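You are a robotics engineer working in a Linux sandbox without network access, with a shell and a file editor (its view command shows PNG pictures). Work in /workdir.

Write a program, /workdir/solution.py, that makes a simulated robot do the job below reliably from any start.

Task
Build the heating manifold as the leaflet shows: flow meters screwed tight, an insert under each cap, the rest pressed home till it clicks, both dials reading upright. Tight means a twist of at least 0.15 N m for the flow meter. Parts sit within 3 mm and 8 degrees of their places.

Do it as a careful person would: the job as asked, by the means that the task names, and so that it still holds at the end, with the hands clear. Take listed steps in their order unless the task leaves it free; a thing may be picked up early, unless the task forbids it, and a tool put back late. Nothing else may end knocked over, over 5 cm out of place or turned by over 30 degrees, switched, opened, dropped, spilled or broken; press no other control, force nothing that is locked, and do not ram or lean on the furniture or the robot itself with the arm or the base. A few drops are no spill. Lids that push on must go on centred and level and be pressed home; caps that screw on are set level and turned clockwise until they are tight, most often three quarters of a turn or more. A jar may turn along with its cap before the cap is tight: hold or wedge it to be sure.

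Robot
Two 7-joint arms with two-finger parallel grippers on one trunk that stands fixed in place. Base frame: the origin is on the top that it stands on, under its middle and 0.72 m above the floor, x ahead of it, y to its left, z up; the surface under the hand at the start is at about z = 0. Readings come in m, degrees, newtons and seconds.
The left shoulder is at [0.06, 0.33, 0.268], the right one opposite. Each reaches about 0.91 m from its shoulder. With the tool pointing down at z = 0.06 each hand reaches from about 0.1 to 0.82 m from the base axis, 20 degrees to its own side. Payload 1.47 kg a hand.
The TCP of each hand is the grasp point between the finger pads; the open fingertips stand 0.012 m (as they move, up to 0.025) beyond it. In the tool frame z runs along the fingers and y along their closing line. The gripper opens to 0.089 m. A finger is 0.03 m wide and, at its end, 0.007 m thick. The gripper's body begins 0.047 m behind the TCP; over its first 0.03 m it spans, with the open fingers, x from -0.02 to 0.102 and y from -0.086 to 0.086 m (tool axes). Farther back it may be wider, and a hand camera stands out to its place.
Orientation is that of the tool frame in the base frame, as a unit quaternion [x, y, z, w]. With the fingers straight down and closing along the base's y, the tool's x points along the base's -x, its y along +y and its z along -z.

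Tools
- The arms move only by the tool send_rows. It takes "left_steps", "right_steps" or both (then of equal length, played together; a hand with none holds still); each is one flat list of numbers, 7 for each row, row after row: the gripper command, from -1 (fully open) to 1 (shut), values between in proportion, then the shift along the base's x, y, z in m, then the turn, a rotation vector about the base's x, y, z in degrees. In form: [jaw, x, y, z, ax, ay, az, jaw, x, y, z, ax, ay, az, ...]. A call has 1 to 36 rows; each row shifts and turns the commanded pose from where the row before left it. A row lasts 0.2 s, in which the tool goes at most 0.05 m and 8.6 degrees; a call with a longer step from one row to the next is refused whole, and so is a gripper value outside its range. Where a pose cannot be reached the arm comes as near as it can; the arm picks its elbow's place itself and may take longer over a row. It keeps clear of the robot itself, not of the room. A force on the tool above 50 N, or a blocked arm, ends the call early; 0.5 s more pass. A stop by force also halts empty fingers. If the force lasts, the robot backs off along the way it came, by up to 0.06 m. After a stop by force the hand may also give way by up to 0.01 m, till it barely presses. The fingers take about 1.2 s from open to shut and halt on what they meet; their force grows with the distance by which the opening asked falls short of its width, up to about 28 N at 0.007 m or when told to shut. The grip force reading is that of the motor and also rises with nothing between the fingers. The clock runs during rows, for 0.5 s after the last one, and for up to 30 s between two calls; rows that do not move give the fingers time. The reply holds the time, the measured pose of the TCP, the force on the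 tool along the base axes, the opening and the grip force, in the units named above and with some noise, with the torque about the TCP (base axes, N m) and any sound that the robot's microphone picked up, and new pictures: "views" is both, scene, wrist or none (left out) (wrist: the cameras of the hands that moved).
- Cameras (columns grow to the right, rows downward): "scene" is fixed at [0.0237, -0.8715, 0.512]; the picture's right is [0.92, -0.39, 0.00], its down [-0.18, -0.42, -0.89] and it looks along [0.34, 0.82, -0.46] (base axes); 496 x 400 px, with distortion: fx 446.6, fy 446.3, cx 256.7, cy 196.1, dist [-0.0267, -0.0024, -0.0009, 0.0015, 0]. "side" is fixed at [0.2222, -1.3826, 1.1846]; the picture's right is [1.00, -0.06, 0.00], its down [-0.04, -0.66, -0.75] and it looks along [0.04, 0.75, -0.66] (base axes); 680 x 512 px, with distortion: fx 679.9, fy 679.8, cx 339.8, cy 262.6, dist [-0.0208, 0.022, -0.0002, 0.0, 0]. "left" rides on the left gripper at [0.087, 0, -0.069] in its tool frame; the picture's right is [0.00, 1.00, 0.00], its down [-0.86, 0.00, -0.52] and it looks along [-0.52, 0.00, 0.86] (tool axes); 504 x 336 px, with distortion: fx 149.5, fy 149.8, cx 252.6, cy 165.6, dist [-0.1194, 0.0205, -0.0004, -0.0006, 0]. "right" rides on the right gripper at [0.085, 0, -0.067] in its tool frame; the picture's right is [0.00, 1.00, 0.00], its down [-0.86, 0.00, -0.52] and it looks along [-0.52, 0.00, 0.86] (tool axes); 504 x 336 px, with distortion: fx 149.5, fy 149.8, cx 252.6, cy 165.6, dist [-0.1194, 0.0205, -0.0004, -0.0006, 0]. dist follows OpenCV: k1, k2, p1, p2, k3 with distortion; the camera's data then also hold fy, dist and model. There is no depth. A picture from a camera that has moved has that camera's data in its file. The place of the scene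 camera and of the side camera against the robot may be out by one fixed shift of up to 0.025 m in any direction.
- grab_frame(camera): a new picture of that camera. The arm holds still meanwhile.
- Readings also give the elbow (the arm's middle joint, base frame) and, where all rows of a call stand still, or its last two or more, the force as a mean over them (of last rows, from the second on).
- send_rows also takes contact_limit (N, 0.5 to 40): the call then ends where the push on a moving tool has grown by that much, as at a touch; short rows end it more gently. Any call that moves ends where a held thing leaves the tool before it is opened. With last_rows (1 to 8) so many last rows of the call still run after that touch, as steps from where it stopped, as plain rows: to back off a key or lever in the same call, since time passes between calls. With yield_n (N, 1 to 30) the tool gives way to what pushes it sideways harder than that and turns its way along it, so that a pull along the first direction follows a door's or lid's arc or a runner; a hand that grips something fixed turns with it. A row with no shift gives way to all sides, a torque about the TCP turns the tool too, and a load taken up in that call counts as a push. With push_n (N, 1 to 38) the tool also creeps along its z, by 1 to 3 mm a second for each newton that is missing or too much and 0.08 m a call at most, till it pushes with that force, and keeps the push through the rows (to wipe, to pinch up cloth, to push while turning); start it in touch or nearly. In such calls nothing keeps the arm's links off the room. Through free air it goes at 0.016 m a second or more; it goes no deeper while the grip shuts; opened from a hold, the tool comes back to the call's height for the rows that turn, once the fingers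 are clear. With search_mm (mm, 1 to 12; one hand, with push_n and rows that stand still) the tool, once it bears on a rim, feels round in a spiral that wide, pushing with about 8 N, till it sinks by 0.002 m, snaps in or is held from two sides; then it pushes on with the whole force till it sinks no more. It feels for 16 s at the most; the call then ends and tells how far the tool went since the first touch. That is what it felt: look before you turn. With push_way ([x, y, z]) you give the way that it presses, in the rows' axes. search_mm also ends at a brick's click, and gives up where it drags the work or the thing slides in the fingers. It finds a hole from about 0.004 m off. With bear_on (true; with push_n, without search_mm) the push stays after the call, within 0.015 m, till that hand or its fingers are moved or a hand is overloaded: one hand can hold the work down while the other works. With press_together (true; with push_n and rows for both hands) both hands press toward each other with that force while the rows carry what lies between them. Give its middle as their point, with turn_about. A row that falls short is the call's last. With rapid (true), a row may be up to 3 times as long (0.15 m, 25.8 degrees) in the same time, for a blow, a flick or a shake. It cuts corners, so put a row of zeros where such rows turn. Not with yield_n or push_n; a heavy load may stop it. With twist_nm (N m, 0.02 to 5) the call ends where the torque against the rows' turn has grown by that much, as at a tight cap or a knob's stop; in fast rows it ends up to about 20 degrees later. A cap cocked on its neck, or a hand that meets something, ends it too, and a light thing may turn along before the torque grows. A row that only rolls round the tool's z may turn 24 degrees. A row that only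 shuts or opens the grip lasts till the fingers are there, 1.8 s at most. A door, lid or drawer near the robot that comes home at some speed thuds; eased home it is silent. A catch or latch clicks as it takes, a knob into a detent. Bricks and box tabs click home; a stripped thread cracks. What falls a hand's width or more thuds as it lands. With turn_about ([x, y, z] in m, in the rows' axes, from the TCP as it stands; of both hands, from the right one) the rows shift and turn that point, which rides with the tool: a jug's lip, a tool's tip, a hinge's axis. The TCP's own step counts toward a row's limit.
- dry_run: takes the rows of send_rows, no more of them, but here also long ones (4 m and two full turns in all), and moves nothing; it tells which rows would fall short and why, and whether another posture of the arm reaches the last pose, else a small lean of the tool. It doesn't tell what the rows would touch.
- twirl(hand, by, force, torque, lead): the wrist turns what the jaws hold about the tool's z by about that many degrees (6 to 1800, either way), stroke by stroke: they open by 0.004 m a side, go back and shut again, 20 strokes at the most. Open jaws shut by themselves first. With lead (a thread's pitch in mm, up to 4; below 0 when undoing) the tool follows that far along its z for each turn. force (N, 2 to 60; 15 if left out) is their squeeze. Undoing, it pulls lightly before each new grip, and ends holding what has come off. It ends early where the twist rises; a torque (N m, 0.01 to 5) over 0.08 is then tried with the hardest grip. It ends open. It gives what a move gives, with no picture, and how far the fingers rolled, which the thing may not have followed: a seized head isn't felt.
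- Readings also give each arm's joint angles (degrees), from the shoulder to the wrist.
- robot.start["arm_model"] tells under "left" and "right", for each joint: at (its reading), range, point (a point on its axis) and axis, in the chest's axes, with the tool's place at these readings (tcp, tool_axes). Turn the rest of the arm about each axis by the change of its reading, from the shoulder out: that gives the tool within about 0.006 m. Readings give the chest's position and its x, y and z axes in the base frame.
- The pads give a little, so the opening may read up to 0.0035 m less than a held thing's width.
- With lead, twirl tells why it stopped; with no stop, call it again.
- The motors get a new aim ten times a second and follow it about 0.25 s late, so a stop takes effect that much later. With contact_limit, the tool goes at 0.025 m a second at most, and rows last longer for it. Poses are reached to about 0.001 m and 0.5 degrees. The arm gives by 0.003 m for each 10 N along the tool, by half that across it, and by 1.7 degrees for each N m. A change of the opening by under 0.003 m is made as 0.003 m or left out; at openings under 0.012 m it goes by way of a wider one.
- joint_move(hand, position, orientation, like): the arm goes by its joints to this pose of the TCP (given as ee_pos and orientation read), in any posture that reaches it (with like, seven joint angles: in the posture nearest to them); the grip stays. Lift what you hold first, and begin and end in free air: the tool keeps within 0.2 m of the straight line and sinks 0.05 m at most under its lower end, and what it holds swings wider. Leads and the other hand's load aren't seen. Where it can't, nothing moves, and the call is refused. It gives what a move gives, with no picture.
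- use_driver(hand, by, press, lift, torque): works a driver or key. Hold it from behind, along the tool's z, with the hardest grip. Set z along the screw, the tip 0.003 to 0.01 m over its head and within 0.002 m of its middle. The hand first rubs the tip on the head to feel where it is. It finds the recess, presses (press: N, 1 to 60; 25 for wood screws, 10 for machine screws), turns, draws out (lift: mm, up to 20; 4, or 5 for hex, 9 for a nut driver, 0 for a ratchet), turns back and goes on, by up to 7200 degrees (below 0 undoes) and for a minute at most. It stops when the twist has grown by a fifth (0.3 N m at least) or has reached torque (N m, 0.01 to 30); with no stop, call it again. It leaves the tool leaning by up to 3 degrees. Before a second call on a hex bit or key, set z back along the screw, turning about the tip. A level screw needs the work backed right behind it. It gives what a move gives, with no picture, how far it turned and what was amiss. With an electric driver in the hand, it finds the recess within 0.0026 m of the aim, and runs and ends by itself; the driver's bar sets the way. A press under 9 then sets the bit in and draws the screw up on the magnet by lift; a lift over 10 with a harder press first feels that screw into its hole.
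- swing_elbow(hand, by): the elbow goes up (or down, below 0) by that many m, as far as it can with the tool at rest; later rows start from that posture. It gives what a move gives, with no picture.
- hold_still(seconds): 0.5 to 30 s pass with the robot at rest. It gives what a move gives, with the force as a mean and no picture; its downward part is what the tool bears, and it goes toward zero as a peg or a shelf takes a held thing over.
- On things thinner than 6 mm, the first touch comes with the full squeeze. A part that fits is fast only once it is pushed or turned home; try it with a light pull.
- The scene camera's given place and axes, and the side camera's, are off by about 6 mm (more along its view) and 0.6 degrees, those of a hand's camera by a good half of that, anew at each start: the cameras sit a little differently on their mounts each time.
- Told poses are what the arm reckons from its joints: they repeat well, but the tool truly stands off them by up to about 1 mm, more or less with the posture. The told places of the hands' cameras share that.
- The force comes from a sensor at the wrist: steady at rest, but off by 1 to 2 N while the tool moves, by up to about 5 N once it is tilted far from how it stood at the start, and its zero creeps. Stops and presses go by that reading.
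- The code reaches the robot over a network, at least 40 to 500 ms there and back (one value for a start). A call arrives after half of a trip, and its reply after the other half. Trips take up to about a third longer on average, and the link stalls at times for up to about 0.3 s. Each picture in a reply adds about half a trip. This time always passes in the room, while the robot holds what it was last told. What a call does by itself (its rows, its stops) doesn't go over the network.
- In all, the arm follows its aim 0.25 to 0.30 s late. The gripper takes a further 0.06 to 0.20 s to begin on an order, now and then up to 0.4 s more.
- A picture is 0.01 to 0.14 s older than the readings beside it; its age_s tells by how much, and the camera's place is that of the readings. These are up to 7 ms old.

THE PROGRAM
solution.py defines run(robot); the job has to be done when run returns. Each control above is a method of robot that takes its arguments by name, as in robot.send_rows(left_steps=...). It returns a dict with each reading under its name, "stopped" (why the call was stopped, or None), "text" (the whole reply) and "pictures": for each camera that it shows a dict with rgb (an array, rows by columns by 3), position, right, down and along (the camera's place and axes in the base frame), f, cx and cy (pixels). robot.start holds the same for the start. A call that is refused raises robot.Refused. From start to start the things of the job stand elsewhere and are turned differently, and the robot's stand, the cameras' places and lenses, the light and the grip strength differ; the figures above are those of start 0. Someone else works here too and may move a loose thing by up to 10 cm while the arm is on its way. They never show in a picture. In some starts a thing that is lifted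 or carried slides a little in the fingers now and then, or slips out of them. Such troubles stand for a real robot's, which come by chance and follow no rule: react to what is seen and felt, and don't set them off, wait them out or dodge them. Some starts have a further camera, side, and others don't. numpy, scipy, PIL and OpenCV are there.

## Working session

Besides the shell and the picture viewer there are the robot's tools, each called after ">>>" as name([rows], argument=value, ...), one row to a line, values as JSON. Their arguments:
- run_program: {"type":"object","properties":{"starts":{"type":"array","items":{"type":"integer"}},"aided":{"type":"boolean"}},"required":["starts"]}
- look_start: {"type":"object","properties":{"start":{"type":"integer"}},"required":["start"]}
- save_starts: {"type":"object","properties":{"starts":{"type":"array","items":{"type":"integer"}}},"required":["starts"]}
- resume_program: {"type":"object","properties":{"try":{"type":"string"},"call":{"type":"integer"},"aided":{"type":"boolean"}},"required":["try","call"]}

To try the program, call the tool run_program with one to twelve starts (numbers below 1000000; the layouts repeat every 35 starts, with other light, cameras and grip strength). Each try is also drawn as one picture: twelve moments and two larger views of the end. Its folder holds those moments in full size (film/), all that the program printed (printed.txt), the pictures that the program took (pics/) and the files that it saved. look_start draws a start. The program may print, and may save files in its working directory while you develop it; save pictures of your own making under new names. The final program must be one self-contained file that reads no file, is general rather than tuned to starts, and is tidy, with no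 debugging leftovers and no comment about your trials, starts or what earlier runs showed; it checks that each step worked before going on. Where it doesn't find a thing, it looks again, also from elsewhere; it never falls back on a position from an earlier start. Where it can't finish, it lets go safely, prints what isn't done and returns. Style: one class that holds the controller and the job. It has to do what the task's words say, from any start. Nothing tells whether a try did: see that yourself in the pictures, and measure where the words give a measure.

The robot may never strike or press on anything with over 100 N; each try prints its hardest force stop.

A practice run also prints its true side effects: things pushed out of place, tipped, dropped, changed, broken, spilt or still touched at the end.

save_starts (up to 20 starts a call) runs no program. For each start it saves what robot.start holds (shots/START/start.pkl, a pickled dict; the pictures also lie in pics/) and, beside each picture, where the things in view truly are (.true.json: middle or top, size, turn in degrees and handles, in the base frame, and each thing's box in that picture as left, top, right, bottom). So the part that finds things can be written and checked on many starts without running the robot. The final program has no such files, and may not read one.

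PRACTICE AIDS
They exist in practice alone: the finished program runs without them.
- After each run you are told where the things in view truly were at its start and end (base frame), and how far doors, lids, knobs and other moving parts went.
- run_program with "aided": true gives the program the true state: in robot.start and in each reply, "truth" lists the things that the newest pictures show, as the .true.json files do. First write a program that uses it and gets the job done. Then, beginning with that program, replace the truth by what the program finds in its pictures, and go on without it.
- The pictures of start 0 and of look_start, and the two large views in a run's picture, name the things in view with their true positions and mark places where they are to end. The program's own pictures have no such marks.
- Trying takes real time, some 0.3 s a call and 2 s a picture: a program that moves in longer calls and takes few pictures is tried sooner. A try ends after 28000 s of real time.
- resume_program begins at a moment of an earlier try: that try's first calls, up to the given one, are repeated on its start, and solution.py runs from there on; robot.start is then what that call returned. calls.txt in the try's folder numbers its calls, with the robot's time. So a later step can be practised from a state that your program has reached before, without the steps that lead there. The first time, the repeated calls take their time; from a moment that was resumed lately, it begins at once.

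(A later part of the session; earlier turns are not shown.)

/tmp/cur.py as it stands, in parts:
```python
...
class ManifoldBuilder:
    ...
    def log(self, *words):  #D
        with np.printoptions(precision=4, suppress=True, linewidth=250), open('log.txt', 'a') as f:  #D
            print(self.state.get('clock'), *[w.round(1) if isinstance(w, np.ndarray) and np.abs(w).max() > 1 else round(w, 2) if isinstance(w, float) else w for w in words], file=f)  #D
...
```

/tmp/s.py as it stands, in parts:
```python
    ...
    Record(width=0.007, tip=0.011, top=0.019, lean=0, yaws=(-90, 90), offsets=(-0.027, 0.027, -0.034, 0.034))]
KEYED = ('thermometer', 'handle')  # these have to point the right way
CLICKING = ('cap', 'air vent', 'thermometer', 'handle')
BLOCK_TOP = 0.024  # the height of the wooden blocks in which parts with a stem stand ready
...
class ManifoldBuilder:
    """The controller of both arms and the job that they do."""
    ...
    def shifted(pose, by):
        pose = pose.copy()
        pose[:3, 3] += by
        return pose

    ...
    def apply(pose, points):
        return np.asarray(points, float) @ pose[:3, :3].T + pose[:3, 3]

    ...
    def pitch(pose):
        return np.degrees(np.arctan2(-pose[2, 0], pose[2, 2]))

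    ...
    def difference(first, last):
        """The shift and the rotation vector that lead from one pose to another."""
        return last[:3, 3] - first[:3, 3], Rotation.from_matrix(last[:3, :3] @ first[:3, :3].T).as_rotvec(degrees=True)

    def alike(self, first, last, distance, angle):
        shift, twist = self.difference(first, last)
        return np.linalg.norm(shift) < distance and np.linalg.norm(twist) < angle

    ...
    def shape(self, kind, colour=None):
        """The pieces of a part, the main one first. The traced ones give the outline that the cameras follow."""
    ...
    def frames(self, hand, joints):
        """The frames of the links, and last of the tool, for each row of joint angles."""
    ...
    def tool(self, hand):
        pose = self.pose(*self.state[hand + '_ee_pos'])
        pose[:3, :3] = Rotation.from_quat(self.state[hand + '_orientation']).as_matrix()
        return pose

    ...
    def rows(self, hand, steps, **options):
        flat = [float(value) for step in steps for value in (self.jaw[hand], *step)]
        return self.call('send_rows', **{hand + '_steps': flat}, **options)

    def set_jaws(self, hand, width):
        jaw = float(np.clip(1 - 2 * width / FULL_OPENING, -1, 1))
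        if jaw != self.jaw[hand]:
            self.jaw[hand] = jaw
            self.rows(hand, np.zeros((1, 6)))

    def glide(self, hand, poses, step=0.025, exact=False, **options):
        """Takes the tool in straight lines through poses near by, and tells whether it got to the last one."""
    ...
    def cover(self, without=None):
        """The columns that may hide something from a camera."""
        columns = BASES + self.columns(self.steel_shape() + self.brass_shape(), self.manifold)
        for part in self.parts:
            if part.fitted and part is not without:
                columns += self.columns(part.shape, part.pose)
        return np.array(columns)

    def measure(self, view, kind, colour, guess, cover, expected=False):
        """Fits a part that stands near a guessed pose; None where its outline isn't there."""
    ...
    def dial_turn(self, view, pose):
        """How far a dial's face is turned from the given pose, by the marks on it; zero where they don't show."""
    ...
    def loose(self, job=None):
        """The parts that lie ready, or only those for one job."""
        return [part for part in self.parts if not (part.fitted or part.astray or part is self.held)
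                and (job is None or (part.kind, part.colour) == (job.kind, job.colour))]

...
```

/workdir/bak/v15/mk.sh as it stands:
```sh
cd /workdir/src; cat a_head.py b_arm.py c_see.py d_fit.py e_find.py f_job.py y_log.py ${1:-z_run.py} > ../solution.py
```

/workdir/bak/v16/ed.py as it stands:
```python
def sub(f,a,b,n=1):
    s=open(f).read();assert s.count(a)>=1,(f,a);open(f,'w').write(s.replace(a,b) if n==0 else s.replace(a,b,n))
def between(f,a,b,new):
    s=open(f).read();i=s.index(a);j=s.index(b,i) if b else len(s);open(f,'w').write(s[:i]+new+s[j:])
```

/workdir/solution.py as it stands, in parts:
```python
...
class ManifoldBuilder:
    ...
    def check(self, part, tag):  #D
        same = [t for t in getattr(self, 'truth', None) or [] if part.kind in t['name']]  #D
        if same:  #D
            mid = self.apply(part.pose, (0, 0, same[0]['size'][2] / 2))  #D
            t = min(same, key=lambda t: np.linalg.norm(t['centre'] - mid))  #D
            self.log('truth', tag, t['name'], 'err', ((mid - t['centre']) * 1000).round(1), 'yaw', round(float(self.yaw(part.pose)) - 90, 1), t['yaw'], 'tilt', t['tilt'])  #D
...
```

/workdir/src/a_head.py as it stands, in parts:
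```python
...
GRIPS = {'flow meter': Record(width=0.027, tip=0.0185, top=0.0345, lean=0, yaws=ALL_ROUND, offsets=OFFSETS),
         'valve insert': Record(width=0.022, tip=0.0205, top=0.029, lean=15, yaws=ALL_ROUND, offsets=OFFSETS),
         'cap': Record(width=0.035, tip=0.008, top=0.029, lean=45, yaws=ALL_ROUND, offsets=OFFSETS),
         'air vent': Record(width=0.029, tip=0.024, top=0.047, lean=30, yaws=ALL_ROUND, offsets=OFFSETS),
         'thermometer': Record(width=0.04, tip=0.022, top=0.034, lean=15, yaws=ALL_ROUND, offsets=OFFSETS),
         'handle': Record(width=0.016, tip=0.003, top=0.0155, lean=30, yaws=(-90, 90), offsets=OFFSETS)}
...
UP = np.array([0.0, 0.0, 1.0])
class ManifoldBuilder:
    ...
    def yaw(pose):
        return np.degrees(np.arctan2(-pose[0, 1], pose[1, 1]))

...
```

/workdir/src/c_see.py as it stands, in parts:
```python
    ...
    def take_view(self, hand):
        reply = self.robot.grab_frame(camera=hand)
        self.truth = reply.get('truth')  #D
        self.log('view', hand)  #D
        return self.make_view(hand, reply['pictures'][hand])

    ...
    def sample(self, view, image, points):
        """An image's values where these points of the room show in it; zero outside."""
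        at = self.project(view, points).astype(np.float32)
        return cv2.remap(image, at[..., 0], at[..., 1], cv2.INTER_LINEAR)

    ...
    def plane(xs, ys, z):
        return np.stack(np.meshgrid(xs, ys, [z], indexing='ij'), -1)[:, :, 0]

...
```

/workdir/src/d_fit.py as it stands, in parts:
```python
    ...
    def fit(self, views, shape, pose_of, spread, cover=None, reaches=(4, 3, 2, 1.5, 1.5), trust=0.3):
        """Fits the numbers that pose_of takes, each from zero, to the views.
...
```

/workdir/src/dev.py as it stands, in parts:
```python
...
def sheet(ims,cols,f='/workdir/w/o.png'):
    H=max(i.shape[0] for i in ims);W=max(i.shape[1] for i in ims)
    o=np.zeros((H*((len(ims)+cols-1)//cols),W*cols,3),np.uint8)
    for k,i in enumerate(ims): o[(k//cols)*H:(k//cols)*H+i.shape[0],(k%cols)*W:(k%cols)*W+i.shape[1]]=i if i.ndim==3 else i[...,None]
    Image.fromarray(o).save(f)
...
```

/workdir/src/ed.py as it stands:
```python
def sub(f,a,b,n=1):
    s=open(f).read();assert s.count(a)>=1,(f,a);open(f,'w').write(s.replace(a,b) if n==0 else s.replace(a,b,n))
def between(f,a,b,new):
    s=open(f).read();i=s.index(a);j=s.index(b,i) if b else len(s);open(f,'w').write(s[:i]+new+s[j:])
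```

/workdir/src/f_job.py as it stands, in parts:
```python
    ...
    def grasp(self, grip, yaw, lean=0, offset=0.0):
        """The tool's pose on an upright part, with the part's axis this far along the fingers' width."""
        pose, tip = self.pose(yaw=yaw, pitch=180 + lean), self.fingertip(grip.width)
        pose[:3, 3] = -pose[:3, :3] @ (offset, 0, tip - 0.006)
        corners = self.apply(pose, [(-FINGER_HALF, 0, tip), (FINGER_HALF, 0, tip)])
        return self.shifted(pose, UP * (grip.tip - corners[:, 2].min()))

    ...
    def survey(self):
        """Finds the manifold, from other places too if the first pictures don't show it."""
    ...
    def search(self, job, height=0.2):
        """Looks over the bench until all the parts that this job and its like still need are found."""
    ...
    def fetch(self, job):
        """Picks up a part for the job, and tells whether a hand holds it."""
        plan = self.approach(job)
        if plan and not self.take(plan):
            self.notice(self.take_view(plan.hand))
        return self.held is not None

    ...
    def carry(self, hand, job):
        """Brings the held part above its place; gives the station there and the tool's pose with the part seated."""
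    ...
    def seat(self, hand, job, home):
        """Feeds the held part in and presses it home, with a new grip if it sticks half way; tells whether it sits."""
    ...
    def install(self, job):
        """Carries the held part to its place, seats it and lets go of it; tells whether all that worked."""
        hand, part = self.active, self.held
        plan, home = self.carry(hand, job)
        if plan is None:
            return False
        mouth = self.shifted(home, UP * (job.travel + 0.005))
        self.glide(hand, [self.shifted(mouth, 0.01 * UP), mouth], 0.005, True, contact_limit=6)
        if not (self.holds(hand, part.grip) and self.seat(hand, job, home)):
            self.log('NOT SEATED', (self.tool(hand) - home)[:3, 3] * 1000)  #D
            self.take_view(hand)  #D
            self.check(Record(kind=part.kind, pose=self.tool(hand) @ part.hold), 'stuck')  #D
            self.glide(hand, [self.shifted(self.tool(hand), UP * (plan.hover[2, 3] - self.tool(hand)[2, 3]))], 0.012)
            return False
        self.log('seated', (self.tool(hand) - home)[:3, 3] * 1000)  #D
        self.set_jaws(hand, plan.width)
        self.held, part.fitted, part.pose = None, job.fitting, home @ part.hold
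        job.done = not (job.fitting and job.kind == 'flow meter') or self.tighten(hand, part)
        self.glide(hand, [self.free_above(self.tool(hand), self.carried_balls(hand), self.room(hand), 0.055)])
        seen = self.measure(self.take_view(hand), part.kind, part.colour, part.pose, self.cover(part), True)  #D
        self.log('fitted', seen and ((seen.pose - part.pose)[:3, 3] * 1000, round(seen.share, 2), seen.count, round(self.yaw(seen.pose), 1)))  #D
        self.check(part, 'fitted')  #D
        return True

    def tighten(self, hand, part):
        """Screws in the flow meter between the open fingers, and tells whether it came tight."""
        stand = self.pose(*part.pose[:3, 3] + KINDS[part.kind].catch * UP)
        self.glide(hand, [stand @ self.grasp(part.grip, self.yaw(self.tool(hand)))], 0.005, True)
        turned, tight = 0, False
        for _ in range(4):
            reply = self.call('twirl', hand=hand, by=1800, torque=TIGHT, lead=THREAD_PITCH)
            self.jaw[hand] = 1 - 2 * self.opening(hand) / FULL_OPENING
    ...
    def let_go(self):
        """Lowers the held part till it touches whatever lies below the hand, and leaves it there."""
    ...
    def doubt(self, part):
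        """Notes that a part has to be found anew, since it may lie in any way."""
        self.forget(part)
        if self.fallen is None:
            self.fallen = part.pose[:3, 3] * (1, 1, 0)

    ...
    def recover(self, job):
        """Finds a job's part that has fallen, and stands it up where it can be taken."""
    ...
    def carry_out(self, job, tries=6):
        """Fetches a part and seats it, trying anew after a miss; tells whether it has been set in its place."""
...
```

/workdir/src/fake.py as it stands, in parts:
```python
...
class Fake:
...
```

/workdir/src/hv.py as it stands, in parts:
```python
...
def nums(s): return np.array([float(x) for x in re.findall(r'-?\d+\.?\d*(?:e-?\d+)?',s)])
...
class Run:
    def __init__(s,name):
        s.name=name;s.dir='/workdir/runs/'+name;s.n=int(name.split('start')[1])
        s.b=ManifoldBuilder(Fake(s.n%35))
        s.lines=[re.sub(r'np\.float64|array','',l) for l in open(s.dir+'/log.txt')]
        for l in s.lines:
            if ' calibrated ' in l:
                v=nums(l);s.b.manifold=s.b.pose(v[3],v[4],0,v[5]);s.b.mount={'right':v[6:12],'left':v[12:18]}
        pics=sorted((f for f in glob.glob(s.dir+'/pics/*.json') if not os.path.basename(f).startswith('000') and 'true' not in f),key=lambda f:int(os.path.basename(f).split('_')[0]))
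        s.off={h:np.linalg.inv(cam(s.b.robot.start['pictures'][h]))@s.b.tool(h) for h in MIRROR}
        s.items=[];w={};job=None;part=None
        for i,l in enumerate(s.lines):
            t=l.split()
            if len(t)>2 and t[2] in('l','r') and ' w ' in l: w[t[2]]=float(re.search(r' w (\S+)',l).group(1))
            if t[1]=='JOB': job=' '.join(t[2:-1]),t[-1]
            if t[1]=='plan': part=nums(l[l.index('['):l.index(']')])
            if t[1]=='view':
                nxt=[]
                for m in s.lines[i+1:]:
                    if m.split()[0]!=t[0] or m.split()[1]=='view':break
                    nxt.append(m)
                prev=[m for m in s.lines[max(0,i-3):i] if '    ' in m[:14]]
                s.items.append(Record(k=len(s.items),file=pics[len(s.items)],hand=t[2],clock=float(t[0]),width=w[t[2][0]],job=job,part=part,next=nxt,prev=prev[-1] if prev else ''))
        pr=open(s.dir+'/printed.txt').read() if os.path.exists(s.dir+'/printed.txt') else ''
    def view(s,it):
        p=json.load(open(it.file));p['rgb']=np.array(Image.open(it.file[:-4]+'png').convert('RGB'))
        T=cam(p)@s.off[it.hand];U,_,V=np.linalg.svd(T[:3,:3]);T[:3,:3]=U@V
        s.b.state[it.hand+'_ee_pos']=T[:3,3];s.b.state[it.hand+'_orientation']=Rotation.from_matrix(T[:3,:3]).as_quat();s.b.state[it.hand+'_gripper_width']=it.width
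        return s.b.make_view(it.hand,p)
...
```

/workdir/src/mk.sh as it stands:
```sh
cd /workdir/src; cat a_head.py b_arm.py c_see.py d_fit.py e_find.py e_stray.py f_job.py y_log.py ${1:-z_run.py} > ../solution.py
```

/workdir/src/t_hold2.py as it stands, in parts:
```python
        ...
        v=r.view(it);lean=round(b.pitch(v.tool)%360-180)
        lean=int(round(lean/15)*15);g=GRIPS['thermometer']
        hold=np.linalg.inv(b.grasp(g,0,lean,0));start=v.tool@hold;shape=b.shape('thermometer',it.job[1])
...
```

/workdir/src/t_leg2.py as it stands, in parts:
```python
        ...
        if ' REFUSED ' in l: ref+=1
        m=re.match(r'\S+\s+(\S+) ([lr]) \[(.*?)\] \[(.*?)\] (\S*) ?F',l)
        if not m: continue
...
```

View /workdir/w/o.png

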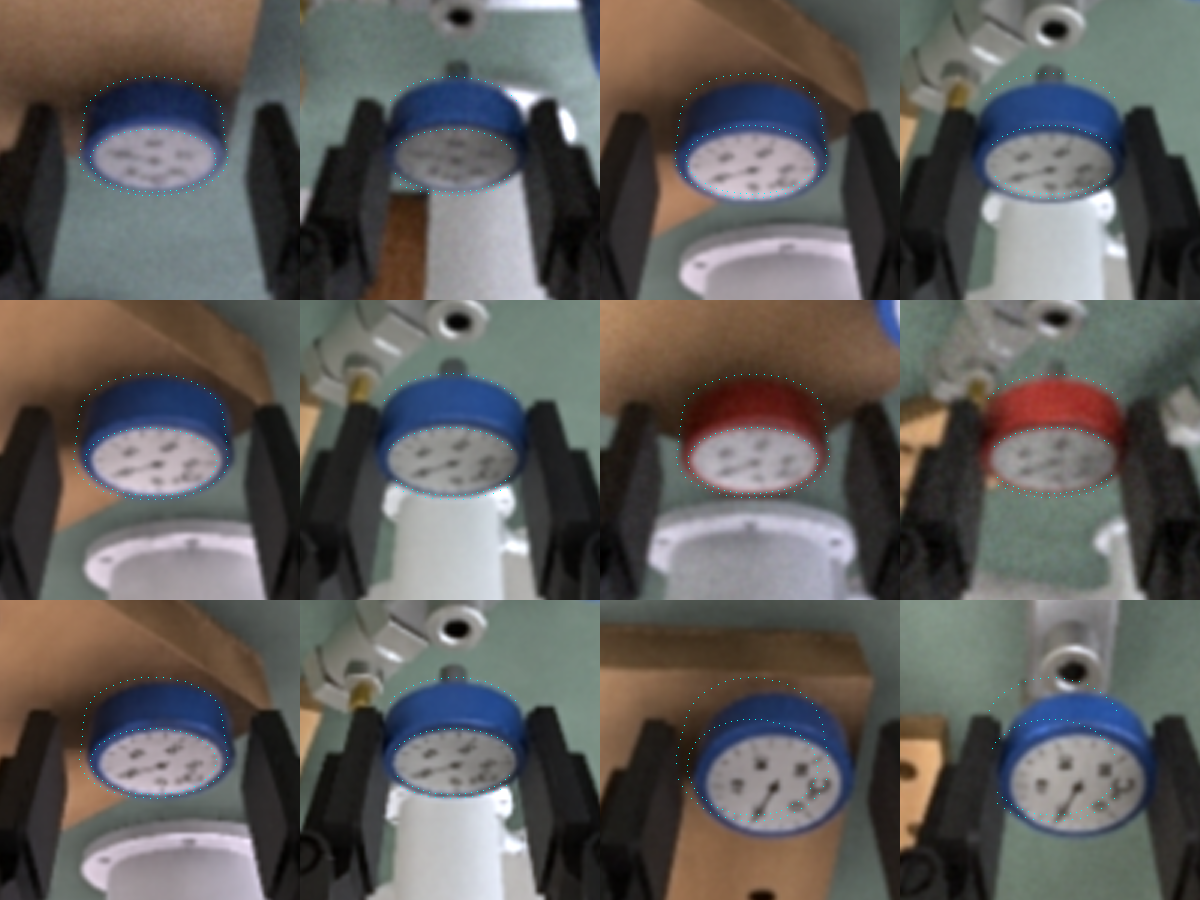

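```bash
cd /workdir/src; cat > t_yaw.py <<'E'
from hv import *
b=ManifoldBuilder(Fake(0))
for d in sorted(glob.glob('/workdir/runs/02[2-8]_*')):
    if not os.path.exists(d+'/log.txt'): continue
    kind=None;T0=None;srch=0
    for l in open(d+'/log.txt'):
        t=l.split()
        if t[1]=='place': kind=re.match(r'\S+ place (.*?) \[',l).group(1);T0=None;srch=0
        if len(t)>3 and t[2] in 'lr' and ' F ' in l:
            q=nums(re.findall(r'\[(.*?)\]',l)[1]);T=b.frames({'l':'left','r':'right'}[t[2]],q)[-1][0]
            if t[1]=='send_rows10s': srch+=1
            if T0 is None and 'as much as was asked' in l: T0=T
        if t[1]=='seated' and kind in('thermometer',): tw=b.difference(T0,T)[1] if T0 is not None else None
        if t[1]=='fitted' and kind in('thermometer',): print(d[-11:],t[0],srch,None if tw is None else tw.round(0),nums(l.replace('float64',''))[-1])
E
python t_yaw.py | awk '{printf "%s%s",$0,(NR%2?"   |  ":"\n")}'
```

```text
022_start83 1003.2 1 [0. 0. 2.] 2.1   |  022_start83 1048.2 1 [ 1.  0. -1.] 0.1
022_start84 1198.2 1 [ 1. -1.  1.] 0.1   |  022_start84 1292.1 1 [ 1. -1. -1.] 0.1
022_start85 896.3 1 [-0. -0.  1.] 0.1   |  022_start85 931.4 1 [-0. -1.  2.] 0.1
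022_start86 908.9 1 [-0. -1. -0.] -0.5   |  022_start86 947.7 1 [ 1. -1.  0.] 0.5
022_start88 880.5 0 [ 1. -1.  1.] -1.0   |  022_start88 917.1 1 [-1.  1. -0.] 0.0
022_start89 971.0 1 [-0.  1.  1.] 0.2   |  022_start89 1017.8 1 [0. 0. 1.] 0.2
022_start90 890.8 1 [1. 1. 1.] 0.1   |  022_start90 929.9 1 [-2. -0.  0.] 0.1
022_start91 862.4 1 [0. 0. 0.] 0.0   |  022_start91 897.2 1 [ 2. -1.  0.] 0.0
022_start92 963.2 1 [ 0. -0. -1.] 0.0   |  022_start92 1001.3 1 [0. 0. 0.] 0.0
022_start94 899.4 1 [0. 0. 0.] -0.0   |  022_start94 937.2 1 [1. 1. 0.] -0.0
022_start95 936.8 1 [-0.  0. -2.] -0.0   |  022_start95 982.5 1 [-0.  1. -0.] -0.0
022_start96 956.4 1 [ 0.  0. -0.] -0.1   |  022_start96 1009.8 1 [-2. -1. -0.] -0.1
027_start37 1014.9 1 [ 1. -0. -1.] -0.0   |  027_start37 1058.0 1 [ 2. -0. -0.] -0.0
027_start57 1021.4 1 [-1. -1.  0.] 0.1   |  027_start57 1059.0 1 [ 1. -0. -1.] 7.1
027_start67 913.6 1 [-1. -1.  1.] -1.1   |  027_start67 955.7 1 [-1.  1.  2.] -0.1
027_start74 1006.8 1 [-1.  1.  2.] 0.1   |  027_start74 1043.5 1 [ 1. -1. -1.] 0.1
027_start84 1583.5 1 [0. 0. 0.] 0.1   |  027_start84 1619.4 0 [ 0.  0. -0.] 0.1
028_start57 1091.1 1 [-1. -1.  1.] 1.1   |  028_start57 1131.2 1 [-1.  0.  0.] 0.1
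028_start84 976.4 1 [ 0. -1. -1.] 0.1   |  028_start84 1014.8 1 [ 1. -2.  1.] 0.1
028_start97 869.9 1 [-2. -1.  1.] 0.1   |  028_start97 919.1 1 [-0. -0.  3.] 0.1
```

```bash
cd /workdir/src; cat > t_hold3.py <<'E'
from hv import *
ims=[];R={}
for arg in sys.argv[1:]:
    name,c=arg.split(':');name=name.replace('_','_start');r=R.get(name) or Run(name);R[name]=r;b=r.b
    k=[it for it in r.items if it.clock<=float(c)][-1].k;out=[]
    for it in (r.items[k-1],r.items[k]):
        v=r.view(it);lean=int(round((b.pitch(v.tool)%360-180)/15)*15);g=GRIPS['thermometer']
        start=v.tool@np.linalg.inv(b.grasp(g,0,lean,0));shape=b.shape('thermometer',it.job[1]);across=v.tool[:3,1]
        def pose_of(n): return b.shifted(start,n[0]*across+n[1]*UP+n[2]*np.cross(across,UP))
        n,s,cnt=b.fit([v],shape,pose_of,(0.001,0.004,0.002),None,(6,4,3,2,1.5,1.5))
        b.log=lambda *w:out.append(np.round(w[1:],2).tolist())
        b.dial_turn(v,start);b.dial_turn(v,pose_of(n))
        a=np.arange(-100,100)*0.0002
        ims.append(np.clip(b.sample(v,v.rgb,b.apply(pose_of(n),b.plane(-a,-a,0.034)))*1.6,0,255).astype(np.uint8))
    print(arg,out)
sheet(ims,6)
E
python t_hold3.py 022_95:959.5 027_67:938.7 028_57:1113.0 027_57:1042.0 027_37:996.6 027_37:1035.3 022_92:985.0
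```

```text
022_95:959.5 [[-180.0, 0.9, 0.73], [-180.0, 0.9, 0.74], [-179.0, 0.82, 0.73], [-180.0, 0.82, 0.73]]
027_67:938.7 [[176.0, 0.71, 0.67], [176.0, 0.71, 0.68], [177.0, 1.12, 0.74], [175.0, 1.1, 0.74]]
028_57:1113.0 [[-132.0, 0.76, 0.89], [-132.0, 1.25, 0.78], [-132.0, 0.89, 0.82], [-132.0, 1.3, 0.76]]
027_57:1042.0 [[-133.0, 1.27, 0.81], [-133.0, 1.26, 0.8], [-128.0, 1.29, 0.79], [-128.0, 1.29, 0.76]]
027_37:996.6 [[-124.0, 0.91, 0.77], [-124.0, 0.93, 0.78], [-124.0, 0.91, 0.85], [-124.0, 0.92, 0.83]]
027_37:1035.3 [[-109.0, 0.83, 0.77], [-109.0, 0.85, 0.76], [-105.0, 1.01, 0.76], [-105.0, 1.05, 0.74]]
022_92:985.0 [[-132.0, 1.49, 0.76], [-132.0, 1.53, 0.76], [-132.0, 1.57, 0.79], [-132.0, 1.6, 0.78]]
```

```bash
cd /workdir/src; python - <<'E'
from ed import sub, between
between('f_job.py',"        best = 0.55\n","    def carry(self","""        best, seen, pose = 0.55, start, start
        for tilt in (0, -20, 20, -40, 40, -60, 60) if part.kind == 'handle' else (0,):
            spread = (0.001, 0.004, 6.0 * (part.kind == 'handle'))
            numbers, share, _ = self.fit([view], part.shape, pose_of, spread, None, (6, 4, 3, 2, 1.5, 1.5))
            self.log('hold', tilt, numbers * (1000, 1000, 1), share)  #D
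            if share > best:
                best, seen = share, pose_of(numbers)
                pose = pose_of((0, min(numbers[1], 0), numbers[2] * (abs(tilt + numbers[2]) > 4)))
            if best > 0.8:
                break
        turn = self.dial_turn(view, seen) if part.kind == 'thermometer' else 0
        part.hold = np.linalg.inv(view.tool) @ pose @ self.pose(yaw=turn)

""")
E
cat > z_turn.py <<'E'

def run(robot):
    b=ManifoldBuilder(robot);b.jaw['right']=1.0
    T=b.tool('right');about=(np.array([0.3882,0.1524,0.09])-T[:3,3]).tolist()
    for k in range(4):
        r=b.rows('right',[[0,0,0,0,0,1.5]]*2+[[0]*6]*2,turn_about=about,twist_nm=0.15)
        print(round(b.yaw(b.tool('right'))-b.yaw(T),1),r['right_torque'],r['right_wrist_force'],r['stopped'],r.get('heard'))
    b.set_jaws('right',0.05);b.glide('right',[b.shifted(b.tool('right'),0.06*UP)]);b.take_view('right')
E
sh mk.sh z_turn.py
```

```text
(no output)
```

>>> resume_program(try="028_start97", call=320)

```text
start 97: the program crashed; ended at 868 s after 0 calls; force stops 0; side effects: manifold dial red is still touched; picture: runs/029_start97/film.png
truly, at the start (base frame, m): valve insert middle [0.346, 0.424, 0.024], turned -89.0 degrees; valve insert middle [0.347, 0.369, 0.024], turned -89.0 degrees; valve insert middle [0.348, 0.314, 0.024], turned -89.0 degrees; valve insert middle [0.348, 0.259, 0.024], turned -89.0 degrees; flow meter middle [0.406, 0.425, 0.044], turned -89.0 degrees; blue valve cap middle [0.231, -0.302, 0.015], turned -72.0 degrees; flow meter middle [0.407, 0.37, 0.044], turned -89.0 degrees; blue valve cap middle [0.108, -0.165, 0.015], turned -83.0 degrees; flow meter middle [0.408, 0.315, 0.044], turned -89.0 degrees; blue valve cap middle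 [0.204, -0.161, 0.015], turned -92.0 degrees; flow meter middle [0.408, 0.261, 0.044], turned -89.0 degrees; blue valve cap middle [0.268, -0.209, 0.015], turned -116.0 degrees; air vent middle [0.276, -0.379, 0.043], turned -62.0 degrees; red thermometer middle [0.221, -0.408, 0.023], turned -62.0 degrees; red handle middle [0.344, -0.238, 0.01], turned -99.0 degrees; air vent middle [0.309, -0.443, 0.043], turned -62.0 degrees
truly, at the end (base frame, m): valve insert middle [0.258, 0.09, 0.083], turned -164.0 degrees; valve insert middle [0.258, 0.035, 0.083], turned -146.0 degrees; valve insert middle [0.258, -0.075, 0.083], turned -163.0 degrees; valve insert middle [0.258, -0.02, 0.083], turned -133.0 degrees; flow meter middle [0.388, 0.09, 0.097], turned -161.0 degrees; blue valve cap middle [0.258, 0.035, 0.09], turned -56.0 degrees; flow meter middle [0.388, -0.02, 0.097], turned -132.0 degrees; blue valve cap middle [0.258, 0.09, 0.09], turned 157.0 degrees; flow meter middle [0.388, -0.075, 0.097], turned -130.0 degrees; blue valve cap middle [0.258, -0.02, 0.09], turned -32.0 degrees; flow meter middle [0.388, 0.035, 0.097], turned -102.0 degrees; blue valve cap middle [0.258, -0.075, 0.09], turned -116.0 degrees; air vent middle [0.388, -0.138, 0.094], turned -47.0 degrees; red thermometer middle [0.388, 0.152, 0.082], turned -90.0 degrees; red handle middle [0.344, -0.238, 0.01], turned -99.0 degrees; air vent middle [0.258, -0.138, 0.094], turned 12.0 degrees
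Traceback (most recent call last):
  File "solution.py", line 1760, in run
    b=ManifoldBuilder(robot);b.jaw['right']=1.0
  File "solution.py", line 112, in __init__
    self.first_views = {hand: self.make_view(hand, robot.start['pictures'][hand]) for hand in MIRROR}
                                                   ~~~~~~~~~~~~~~~~~~~~~~~^^^^^^
KeyError: 'right'
```

```bash
cd /workdir/src; sed -i "s|    b=ManifoldBuilder(robot);b.jaw|    robot.start['pictures']={h:robot.grab_frame(camera=h)['pictures'][h] for h in MIRROR}\n    b=ManifoldBuilder(robot);b.jaw|" z_turn.py; cat z_turn.py; sh mk.sh z_turn.py
```

```text
def run(robot):
    robot.start['pictures']={h:robot.grab_frame(camera=h)['pictures'][h] for h in MIRROR}
    b=ManifoldBuilder(robot);b.jaw['right']=1.0
    T=b.tool('right');about=(np.array([0.3882,0.1524,0.09])-T[:3,3]).tolist()
    for k in range(4):
        r=b.rows('right',[[0,0,0,0,0,1.5]]*2+[[0]*6]*2,turn_about=about,twist_nm=0.15)
        print(round(b.yaw(b.tool('right'))-b.yaw(T),1),r['right_torque'],r['right_wrist_force'],r['stopped'],r.get('heard'))
    b.set_jaws('right',0.05);b.glide('right',[b.shifted(b.tool('right'),0.06*UP)]);b.take_view('right')
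```

>>> resume_program(try="028_start97", call=320)

```text
start 97: the program ran to its end; ended at 874 s after 9 calls; force stops 0; side effects: none; picture: runs/030_start97/film.png
truly, at the start (base frame, m): valve insert middle [0.346, 0.424, 0.024], turned -89.0 degrees; valve insert middle [0.347, 0.369, 0.024], turned -89.0 degrees; valve insert middle [0.348, 0.314, 0.024], turned -89.0 degrees; valve insert middle [0.348, 0.259, 0.024], turned -89.0 degrees; flow meter middle [0.406, 0.425, 0.044], turned -89.0 degrees; blue valve cap middle [0.231, -0.302, 0.015], turned -72.0 degrees; flow meter middle [0.407, 0.37, 0.044], turned -89.0 degrees; blue valve cap middle [0.108, -0.165, 0.015], turned -83.0 degrees; flow meter middle [0.408, 0.315, 0.044], turned -89.0 degrees; blue valve cap middle [0.204, -0.161, 0.015], turned -92.0 degrees; flow meter middle [0.408, 0.261, 0.044], turned -89.0 degrees; blue valve cap middle [0.268, -0.209, 0.015], turned -116.0 degrees; air vent middle [0.276, -0.379, 0.043], turned -62.0 degrees; red thermometer middle [0.221, -0.408, 0.023], turned -62.0 degrees; red handle middle [0.344, -0.238, 0.01], turned -99.0 degrees; air vent middle [0.309, -0.443, 0.043], turned -62.0 degrees
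truly, at the end (base frame, m): flow meter middle [0.388, 0.09, 0.097], turned -161.0 degrees; blue valve cap middle [0.258, 0.035, 0.09], turned -56.0 degrees; flow meter middle [0.388, -0.02, 0.097], turned -132.0 degrees; blue valve cap middle [0.258, 0.09, 0.09], turned 157.0 degrees; flow meter middle [0.388, -0.075, 0.097], turned -130.0 degrees; blue valve cap middle [0.258, -0.02, 0.09], turned -32.0 degrees; flow meter middle [0.388, 0.035, 0.097], turned -102.0 degrees; blue valve cap middle [0.258, -0.075, 0.09], turned -116.0 degrees; air vent middle [0.388, -0.138, 0.094], turned -47.0 degrees; red thermometer middle [0.388, 0.152, 0.082], turned -90.0 degrees; red handle middle [0.344, -0.238, 0.01], turned -99.0 degrees; air vent middle [0.258, -0.138, 0.094], turned 12.0 degrees; blue thermometer middle [0.254, -0.472, 0.023], turned -62.0 degrees; blue handle middle [0.413, -0.2, 0.01], turned -94.0 degrees; long parts block middle [0.378, 0.345, 0.012], turned -88.0 degrees; leaflet middle [0.543, -0.059, 0.133], turned -90.0 degrees
0.3 [-0.05, 0.04, 0.03] [-0.2, -0.1, 0.1] stopped in row 2 (right hand): the torque grew by the amount asked; the commanded pose is now the measured one None
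0.9 [-0.07, -0.02, 0.2] [0.2, -0.3, 0.0] stopped in row 2 (right hand): the torque grew by the amount asked; the commanded pose is now the measured one None
1.6 [-0.04, 0.01, 0.13] [0.2, -0.4, 0.6] stopped in row 3 (right hand): the torque grew by the amount asked; the commanded pose is now the measured one None
2.2 [-0.06, 0.02, 0.16] [0.4, -0.2, 0.4] stopped in row 3 (right hand): the torque grew by the amount asked; the commanded pose is now the measured one None
```

```bash
cd /workdir/src; python - <<'E'
from ed import sub, between
F='f_job.py'
sub(F,"""        self.check(part, 'fitted')  #D
        return True
""","""        self.check(part, 'fitted')  #D
        if job.fitting and job.kind in KEYED:
            job.done = self.points_right(hand, job, part)
        return True

    def points_right(self, hand, job, part):
        \"\"\"Looks whether a fitted dial or handle is at its place and points the way that the leaflet shows.\"\"\"
        seen = self.measure(self.take_view(hand), part.kind, part.colour, job.seat, self.cover(part), True)
        return seen is not None and self.alike(seen.pose, job.seat, 0.008, MOST_TURN)
""")
sub('a_head.py',"KEYED = ('thermometer', 'handle')  # these have to point the right way\n","KEYED, MOST_TURN = ('thermometer', 'handle'), 8  # these have to point the right way, to within this angle\n")
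E
sh mk.sh; grep -v '#D$' ../solution.py > /tmp/s.py; python lint.py /tmp/s.py; awk 'length>120{print FNR": "length}' /tmp/s.py
cat > t_pr.py <<'E'
from hv import *
n=bad=0
for d in sorted(glob.glob('/workdir/runs/02[278]_*')):
    r=Run(os.path.basename(d));b=r.b;b.log=lambda *w:None
    for job in b.jobs: job.seat=b.manifold@job.seat
    for it in r.items:
        if it.job and it.job[0] in KEYED and any('fitted' in l for l in it.next):
            job=[j for j in b.jobs if (j.kind,j.colour)==it.job][0];v=r.view(it)
            if np.linalg.norm(v.tool[:2,3]-job.seat[:2,3])>0.05: continue
            b.take_view=lambda hand:v;n+=1
            if not b.points_right(it.hand,job,Record(kind=job.kind,colour=job.colour)): bad+=1;print(d,it.job,it.clock)
print(n,bad)
E
python t_pr.py
cat > z_letgo.py <<'E'

def run(robot):
    b=ManifoldBuilder(robot);b.survey()
    for job in b.jobs: job.seat=b.manifold@job.seat
    job=b.jobs[8];b.search(job);b.fetch(job);part=b.held;b.let_go();b.doubt(part);b.recover(job);print(len(b.loose(job)))
    job=b.jobs[14];print(b.carry_out(job),job.done)
    job=b.jobs[0];b.search(job);b.fetch(job)
    def fail(): raise RuntimeError('test')
    b.build=fail;b.run()
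E
sh mk.sh z_letgo.py
```

```text
dups set() methods 133Traceback (most recent call last):
  File "/workdir/src/t_pr.py", line 8, in <module>
    job=[j for j in b.jobs if (j.kind,j.colour)==it.job][0];v=r.view(it)
                                                              ~~~~~~^^^^
  File "/workdir/src/hv.py", line 35, in view
    return s.b.make_view(it.hand,p)
           ~~~~~~~~~~~~~^^^^^^^^^^^
  File "/workdir/solution.py", line 561, in make_view
    view.free = self.finger_mask(view)
                ~~~~~~~~~~~~~~~~^^^^^^
  File "/workdir/solution.py", line 685, in finger_mask
    at = self.project(view, self.apply(view.tool, piece))
  File "/workdir/solution.py", line 576, in project
    origin, axes = self.camera(view)
                   ~~~~~~~~~~~^^^^^^
  File "/workdir/solution.py", line 573, in camera
    return view.position + error[:3] @ view.axes, cv2.Rodrigues(error[3:])[0] @ view.axes
                                                  ~~~~~~~~~~~~~^^^^^^^^^^^
cv2.error: OpenCV(4.12.0) /io/opencv/modules/calib3d/src/calibration_base.cpp:131: error: (-2:Unspecified error) in function 'void cv::Rodrigues(cv::InputArray, cv::OutputArray, cv::OutputArray)'
> Input matrix must be 1x3 or 3x1 for a rotation vector, or 3x3 for a rotation matrix:
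>     '((srcSz == Size(3, 1) || srcSz == Size(1, 3)) && srccn == 1) || (srcSz == Size(1, 1) && srccn == 3) || (srcSz == Size(3, 3) && srccn == 1)'
> where
>     'srcSz' is [1 x 2]
```

>>> run_program(starts=[57])

```text
start 57: the program ran to its end; ended at 204 s after 122 calls; force stops 0; side effects: none; picture: runs/031_start57/film.png
truly, at the start (base frame, m): valve insert middle [0.203, 0.443, 0.024], turned -73.0 degrees; valve insert middle [0.22, 0.39, 0.024], turned -73.0 degrees; valve insert middle [0.236, 0.338, 0.024], turned -73.0 degrees; valve insert middle [0.252, 0.285, 0.024], turned -73.0 degrees; flow meter middle [0.26, 0.461, 0.044], turned -73.0 degrees; blue valve cap middle [0.145, -0.277, 0.015], turned -84.0 degrees; flow meter middle [0.277, 0.408, 0.044], turned -73.0 degrees; blue valve cap middle [0.203, -0.276, 0.015], turned -94.0 degrees; flow meter middle [0.293, 0.356, 0.044], turned -73.0 degrees; blue valve cap middle [0.207, -0.341, 0.015], turned -60.0 degrees; flow meter middle [0.31, 0.303, 0.044], turned -73.0 degrees; blue valve cap middle [0.315, -0.301, 0.015], turned -62.0 degrees; air vent middle [0.244, -0.426, 0.043], turned -103.0 degrees; red thermometer middle [0.184, -0.411, 0.023], turned -103.0 degrees; red handle middle [0.436, -0.219, 0.01], turned -109.0 degrees; air vent middle [0.228, -0.496, 0.043], turned -103.0 degrees
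truly, at the end (base frame, m): valve insert middle [0.203, 0.443, 0.024], turned -73.0 degrees; valve insert middle [0.22, 0.39, 0.024], turned -73.0 degrees; valve insert middle [0.236, 0.338, 0.024], turned -73.0 degrees; valve insert middle [0.253, 0.285, 0.024], turned -73.0 degrees; flow meter middle [0.26, 0.461, 0.044], turned -73.0 degrees; blue valve cap middle [0.145, -0.277, 0.015], turned -84.0 degrees; flow meter middle [0.277, 0.408, 0.044], turned -73.0 degrees; blue valve cap middle [0.203, -0.276, 0.015], turned -94.0 degrees; flow meter middle [0.293, 0.356, 0.044], turned -73.0 degrees; blue valve cap middle [0.207, -0.341, 0.015], turned -60.0 degrees; flow meter middle [0.31, 0.304, 0.044], turned -72.0 degrees; blue valve cap middle [0.315, -0.301, 0.015], turned -62.0 degrees; air vent middle [0.244, -0.426, 0.043], turned -103.0 degrees; red thermometer middle [0.388, 0.102, 0.082], turned -90.0 degrees; red handle middle [0.436, -0.219, 0.01], turned -109.0 degrees; air vent middle [0.228, -0.496, 0.043], turned -103.0 degrees
4
True True
Stopped: test
Not done: flow meter on the far bar, port 1
Not done: flow meter on the far bar, port 2
Not done: flow meter on the far bar, port 3
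Not done: flow meter on the far bar, port 4
Not done: valve insert on the near bar, port 1
Not done: valve insert on the near bar, port 2
Not done: valve insert on the near bar, port 3
Not done: valve insert on the near bar, port 4
Not done: cap on the near bar, port 1
Not done: cap on the near bar, port 2
Not done: cap on the near bar, port 3
Not done: cap on the near bar, port 4
Not done: air vent on the far bar
Not done: air vent on the near bar
Not done: thermometer on the near bar
Not done: handle on the far bar
Not done: handle on the near bar
```

```bash
cd /workdir/src; sed -i 's/v=nums(l);s.b.manifold=/v=nums(l);v=v if len(v)==18 else np.r_[0,v];s.b.manifold=/' hv.py; sh mk.sh; python t_pr.py
cat > fin.sh <<'E'
cd /workdir/src; cat a_head.py b_arm.py c_see.py d_fit.py e_find.py e_stray.py f_job.py z_run.py | grep -v '#D$' > ../solution.py
E
sh fin.sh; python lint.py ../solution.py; cd ..; grep -n -E "#D|self\.log|self\.check\(|debug|truth|open\(|print\(" solution.py; wc -l solution.py; tail -45 solution.py; grep -n -B2 -A1 "^    # -----" solution.py | head -50 | cut -c1-80; cat -s solution.py | wc -l
```

```text
80 0
dups set() methods 133
1689:            print('Stopped:', trouble)
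1696:                print('Not done:', job.name)
1700 solution.py
                    break
            if not self.fetch(job):
                continue
            for _ in range(2):
                if self.still_held() and not self.held.astray and self.install(job):
                    return True
            if self.still_held():
                self.put_down()
            if self.fallen is not None:
                self.recover(job)
        return False

    def build(self):
        """Does the jobs in the leaflet's order, and then tries once more those that are left."""
        self.survey()
        for job in self.jobs:
            job.seat = self.manifold @ job.seat
        # A handle may have to be laid aside at the start, once the ports are filled, and when its own turn has come.
        handles = [job for job in self.jobs if job.kind == 'handle']
        stages = [next(job for job in self.jobs if job.kind == kind) for kind in ('flow meter', 'air vent')]
        for job in 2 * self.jobs:
            if job.placed or job.after and not job.after.done:
                continue
            for handle in handles:
                if not handle.placed and any(job is due for due in (*stages, handle)):
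                    self.make_room(handle)
            job.placed = self.carry_out(job)

    def run(self):
        """Does the whole job, takes the hands clear and names what is left undone."""
        try:
            self.build()
        except (RuntimeError, ValueError, self.robot.Refused) as trouble:
            print('Stopped:', trouble)
            if self.held:
                self.put_down()
        if self.active:
            self.park(self.active)
        for job in self.jobs:
            if not job.done:
                print('Not done:', job.name)


def run(robot):
    ManifoldBuilder(robot).run()
129-        return jobs
130-
131:    # ---------------------------------------------------------------- geome
132-
--
233-        return pieces
234-
235:    # ---------------------------------------------------------------- the a
236-
--
323-        return np.c_[self.apply(pose, points), np.zeros(len(points))]
324-
325:    # ---------------------------------------------------------------- the r
326-
--
390-                       for balls, bases in ((arm[:, :12], False), (arm[:, 12
391-
392:    # ---------------------------------------------------------------- movin
393-
--
542-        self.active = hand
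543-
544:    # ---------------------------------------------------------------- camer
545-
--
668-        return None
669-
670:    # ---------------------------------------------------------------- fitti
671-
--
781-        return share
782-
783:    # ---------------------------------------------------------------- findi
784-
--
940-        self.parts = [other for other in self.parts if other is not part]
941-
942:    # ---------------------------------------------------------------- findi
943-
--
1106-        return None
1107-
1108:    # ---------------------------------------------------------------- plan
1109-
--
1290-        return best
1291-
1292:    # ---------------------------------------------------------------- the 
1293-
1698
```

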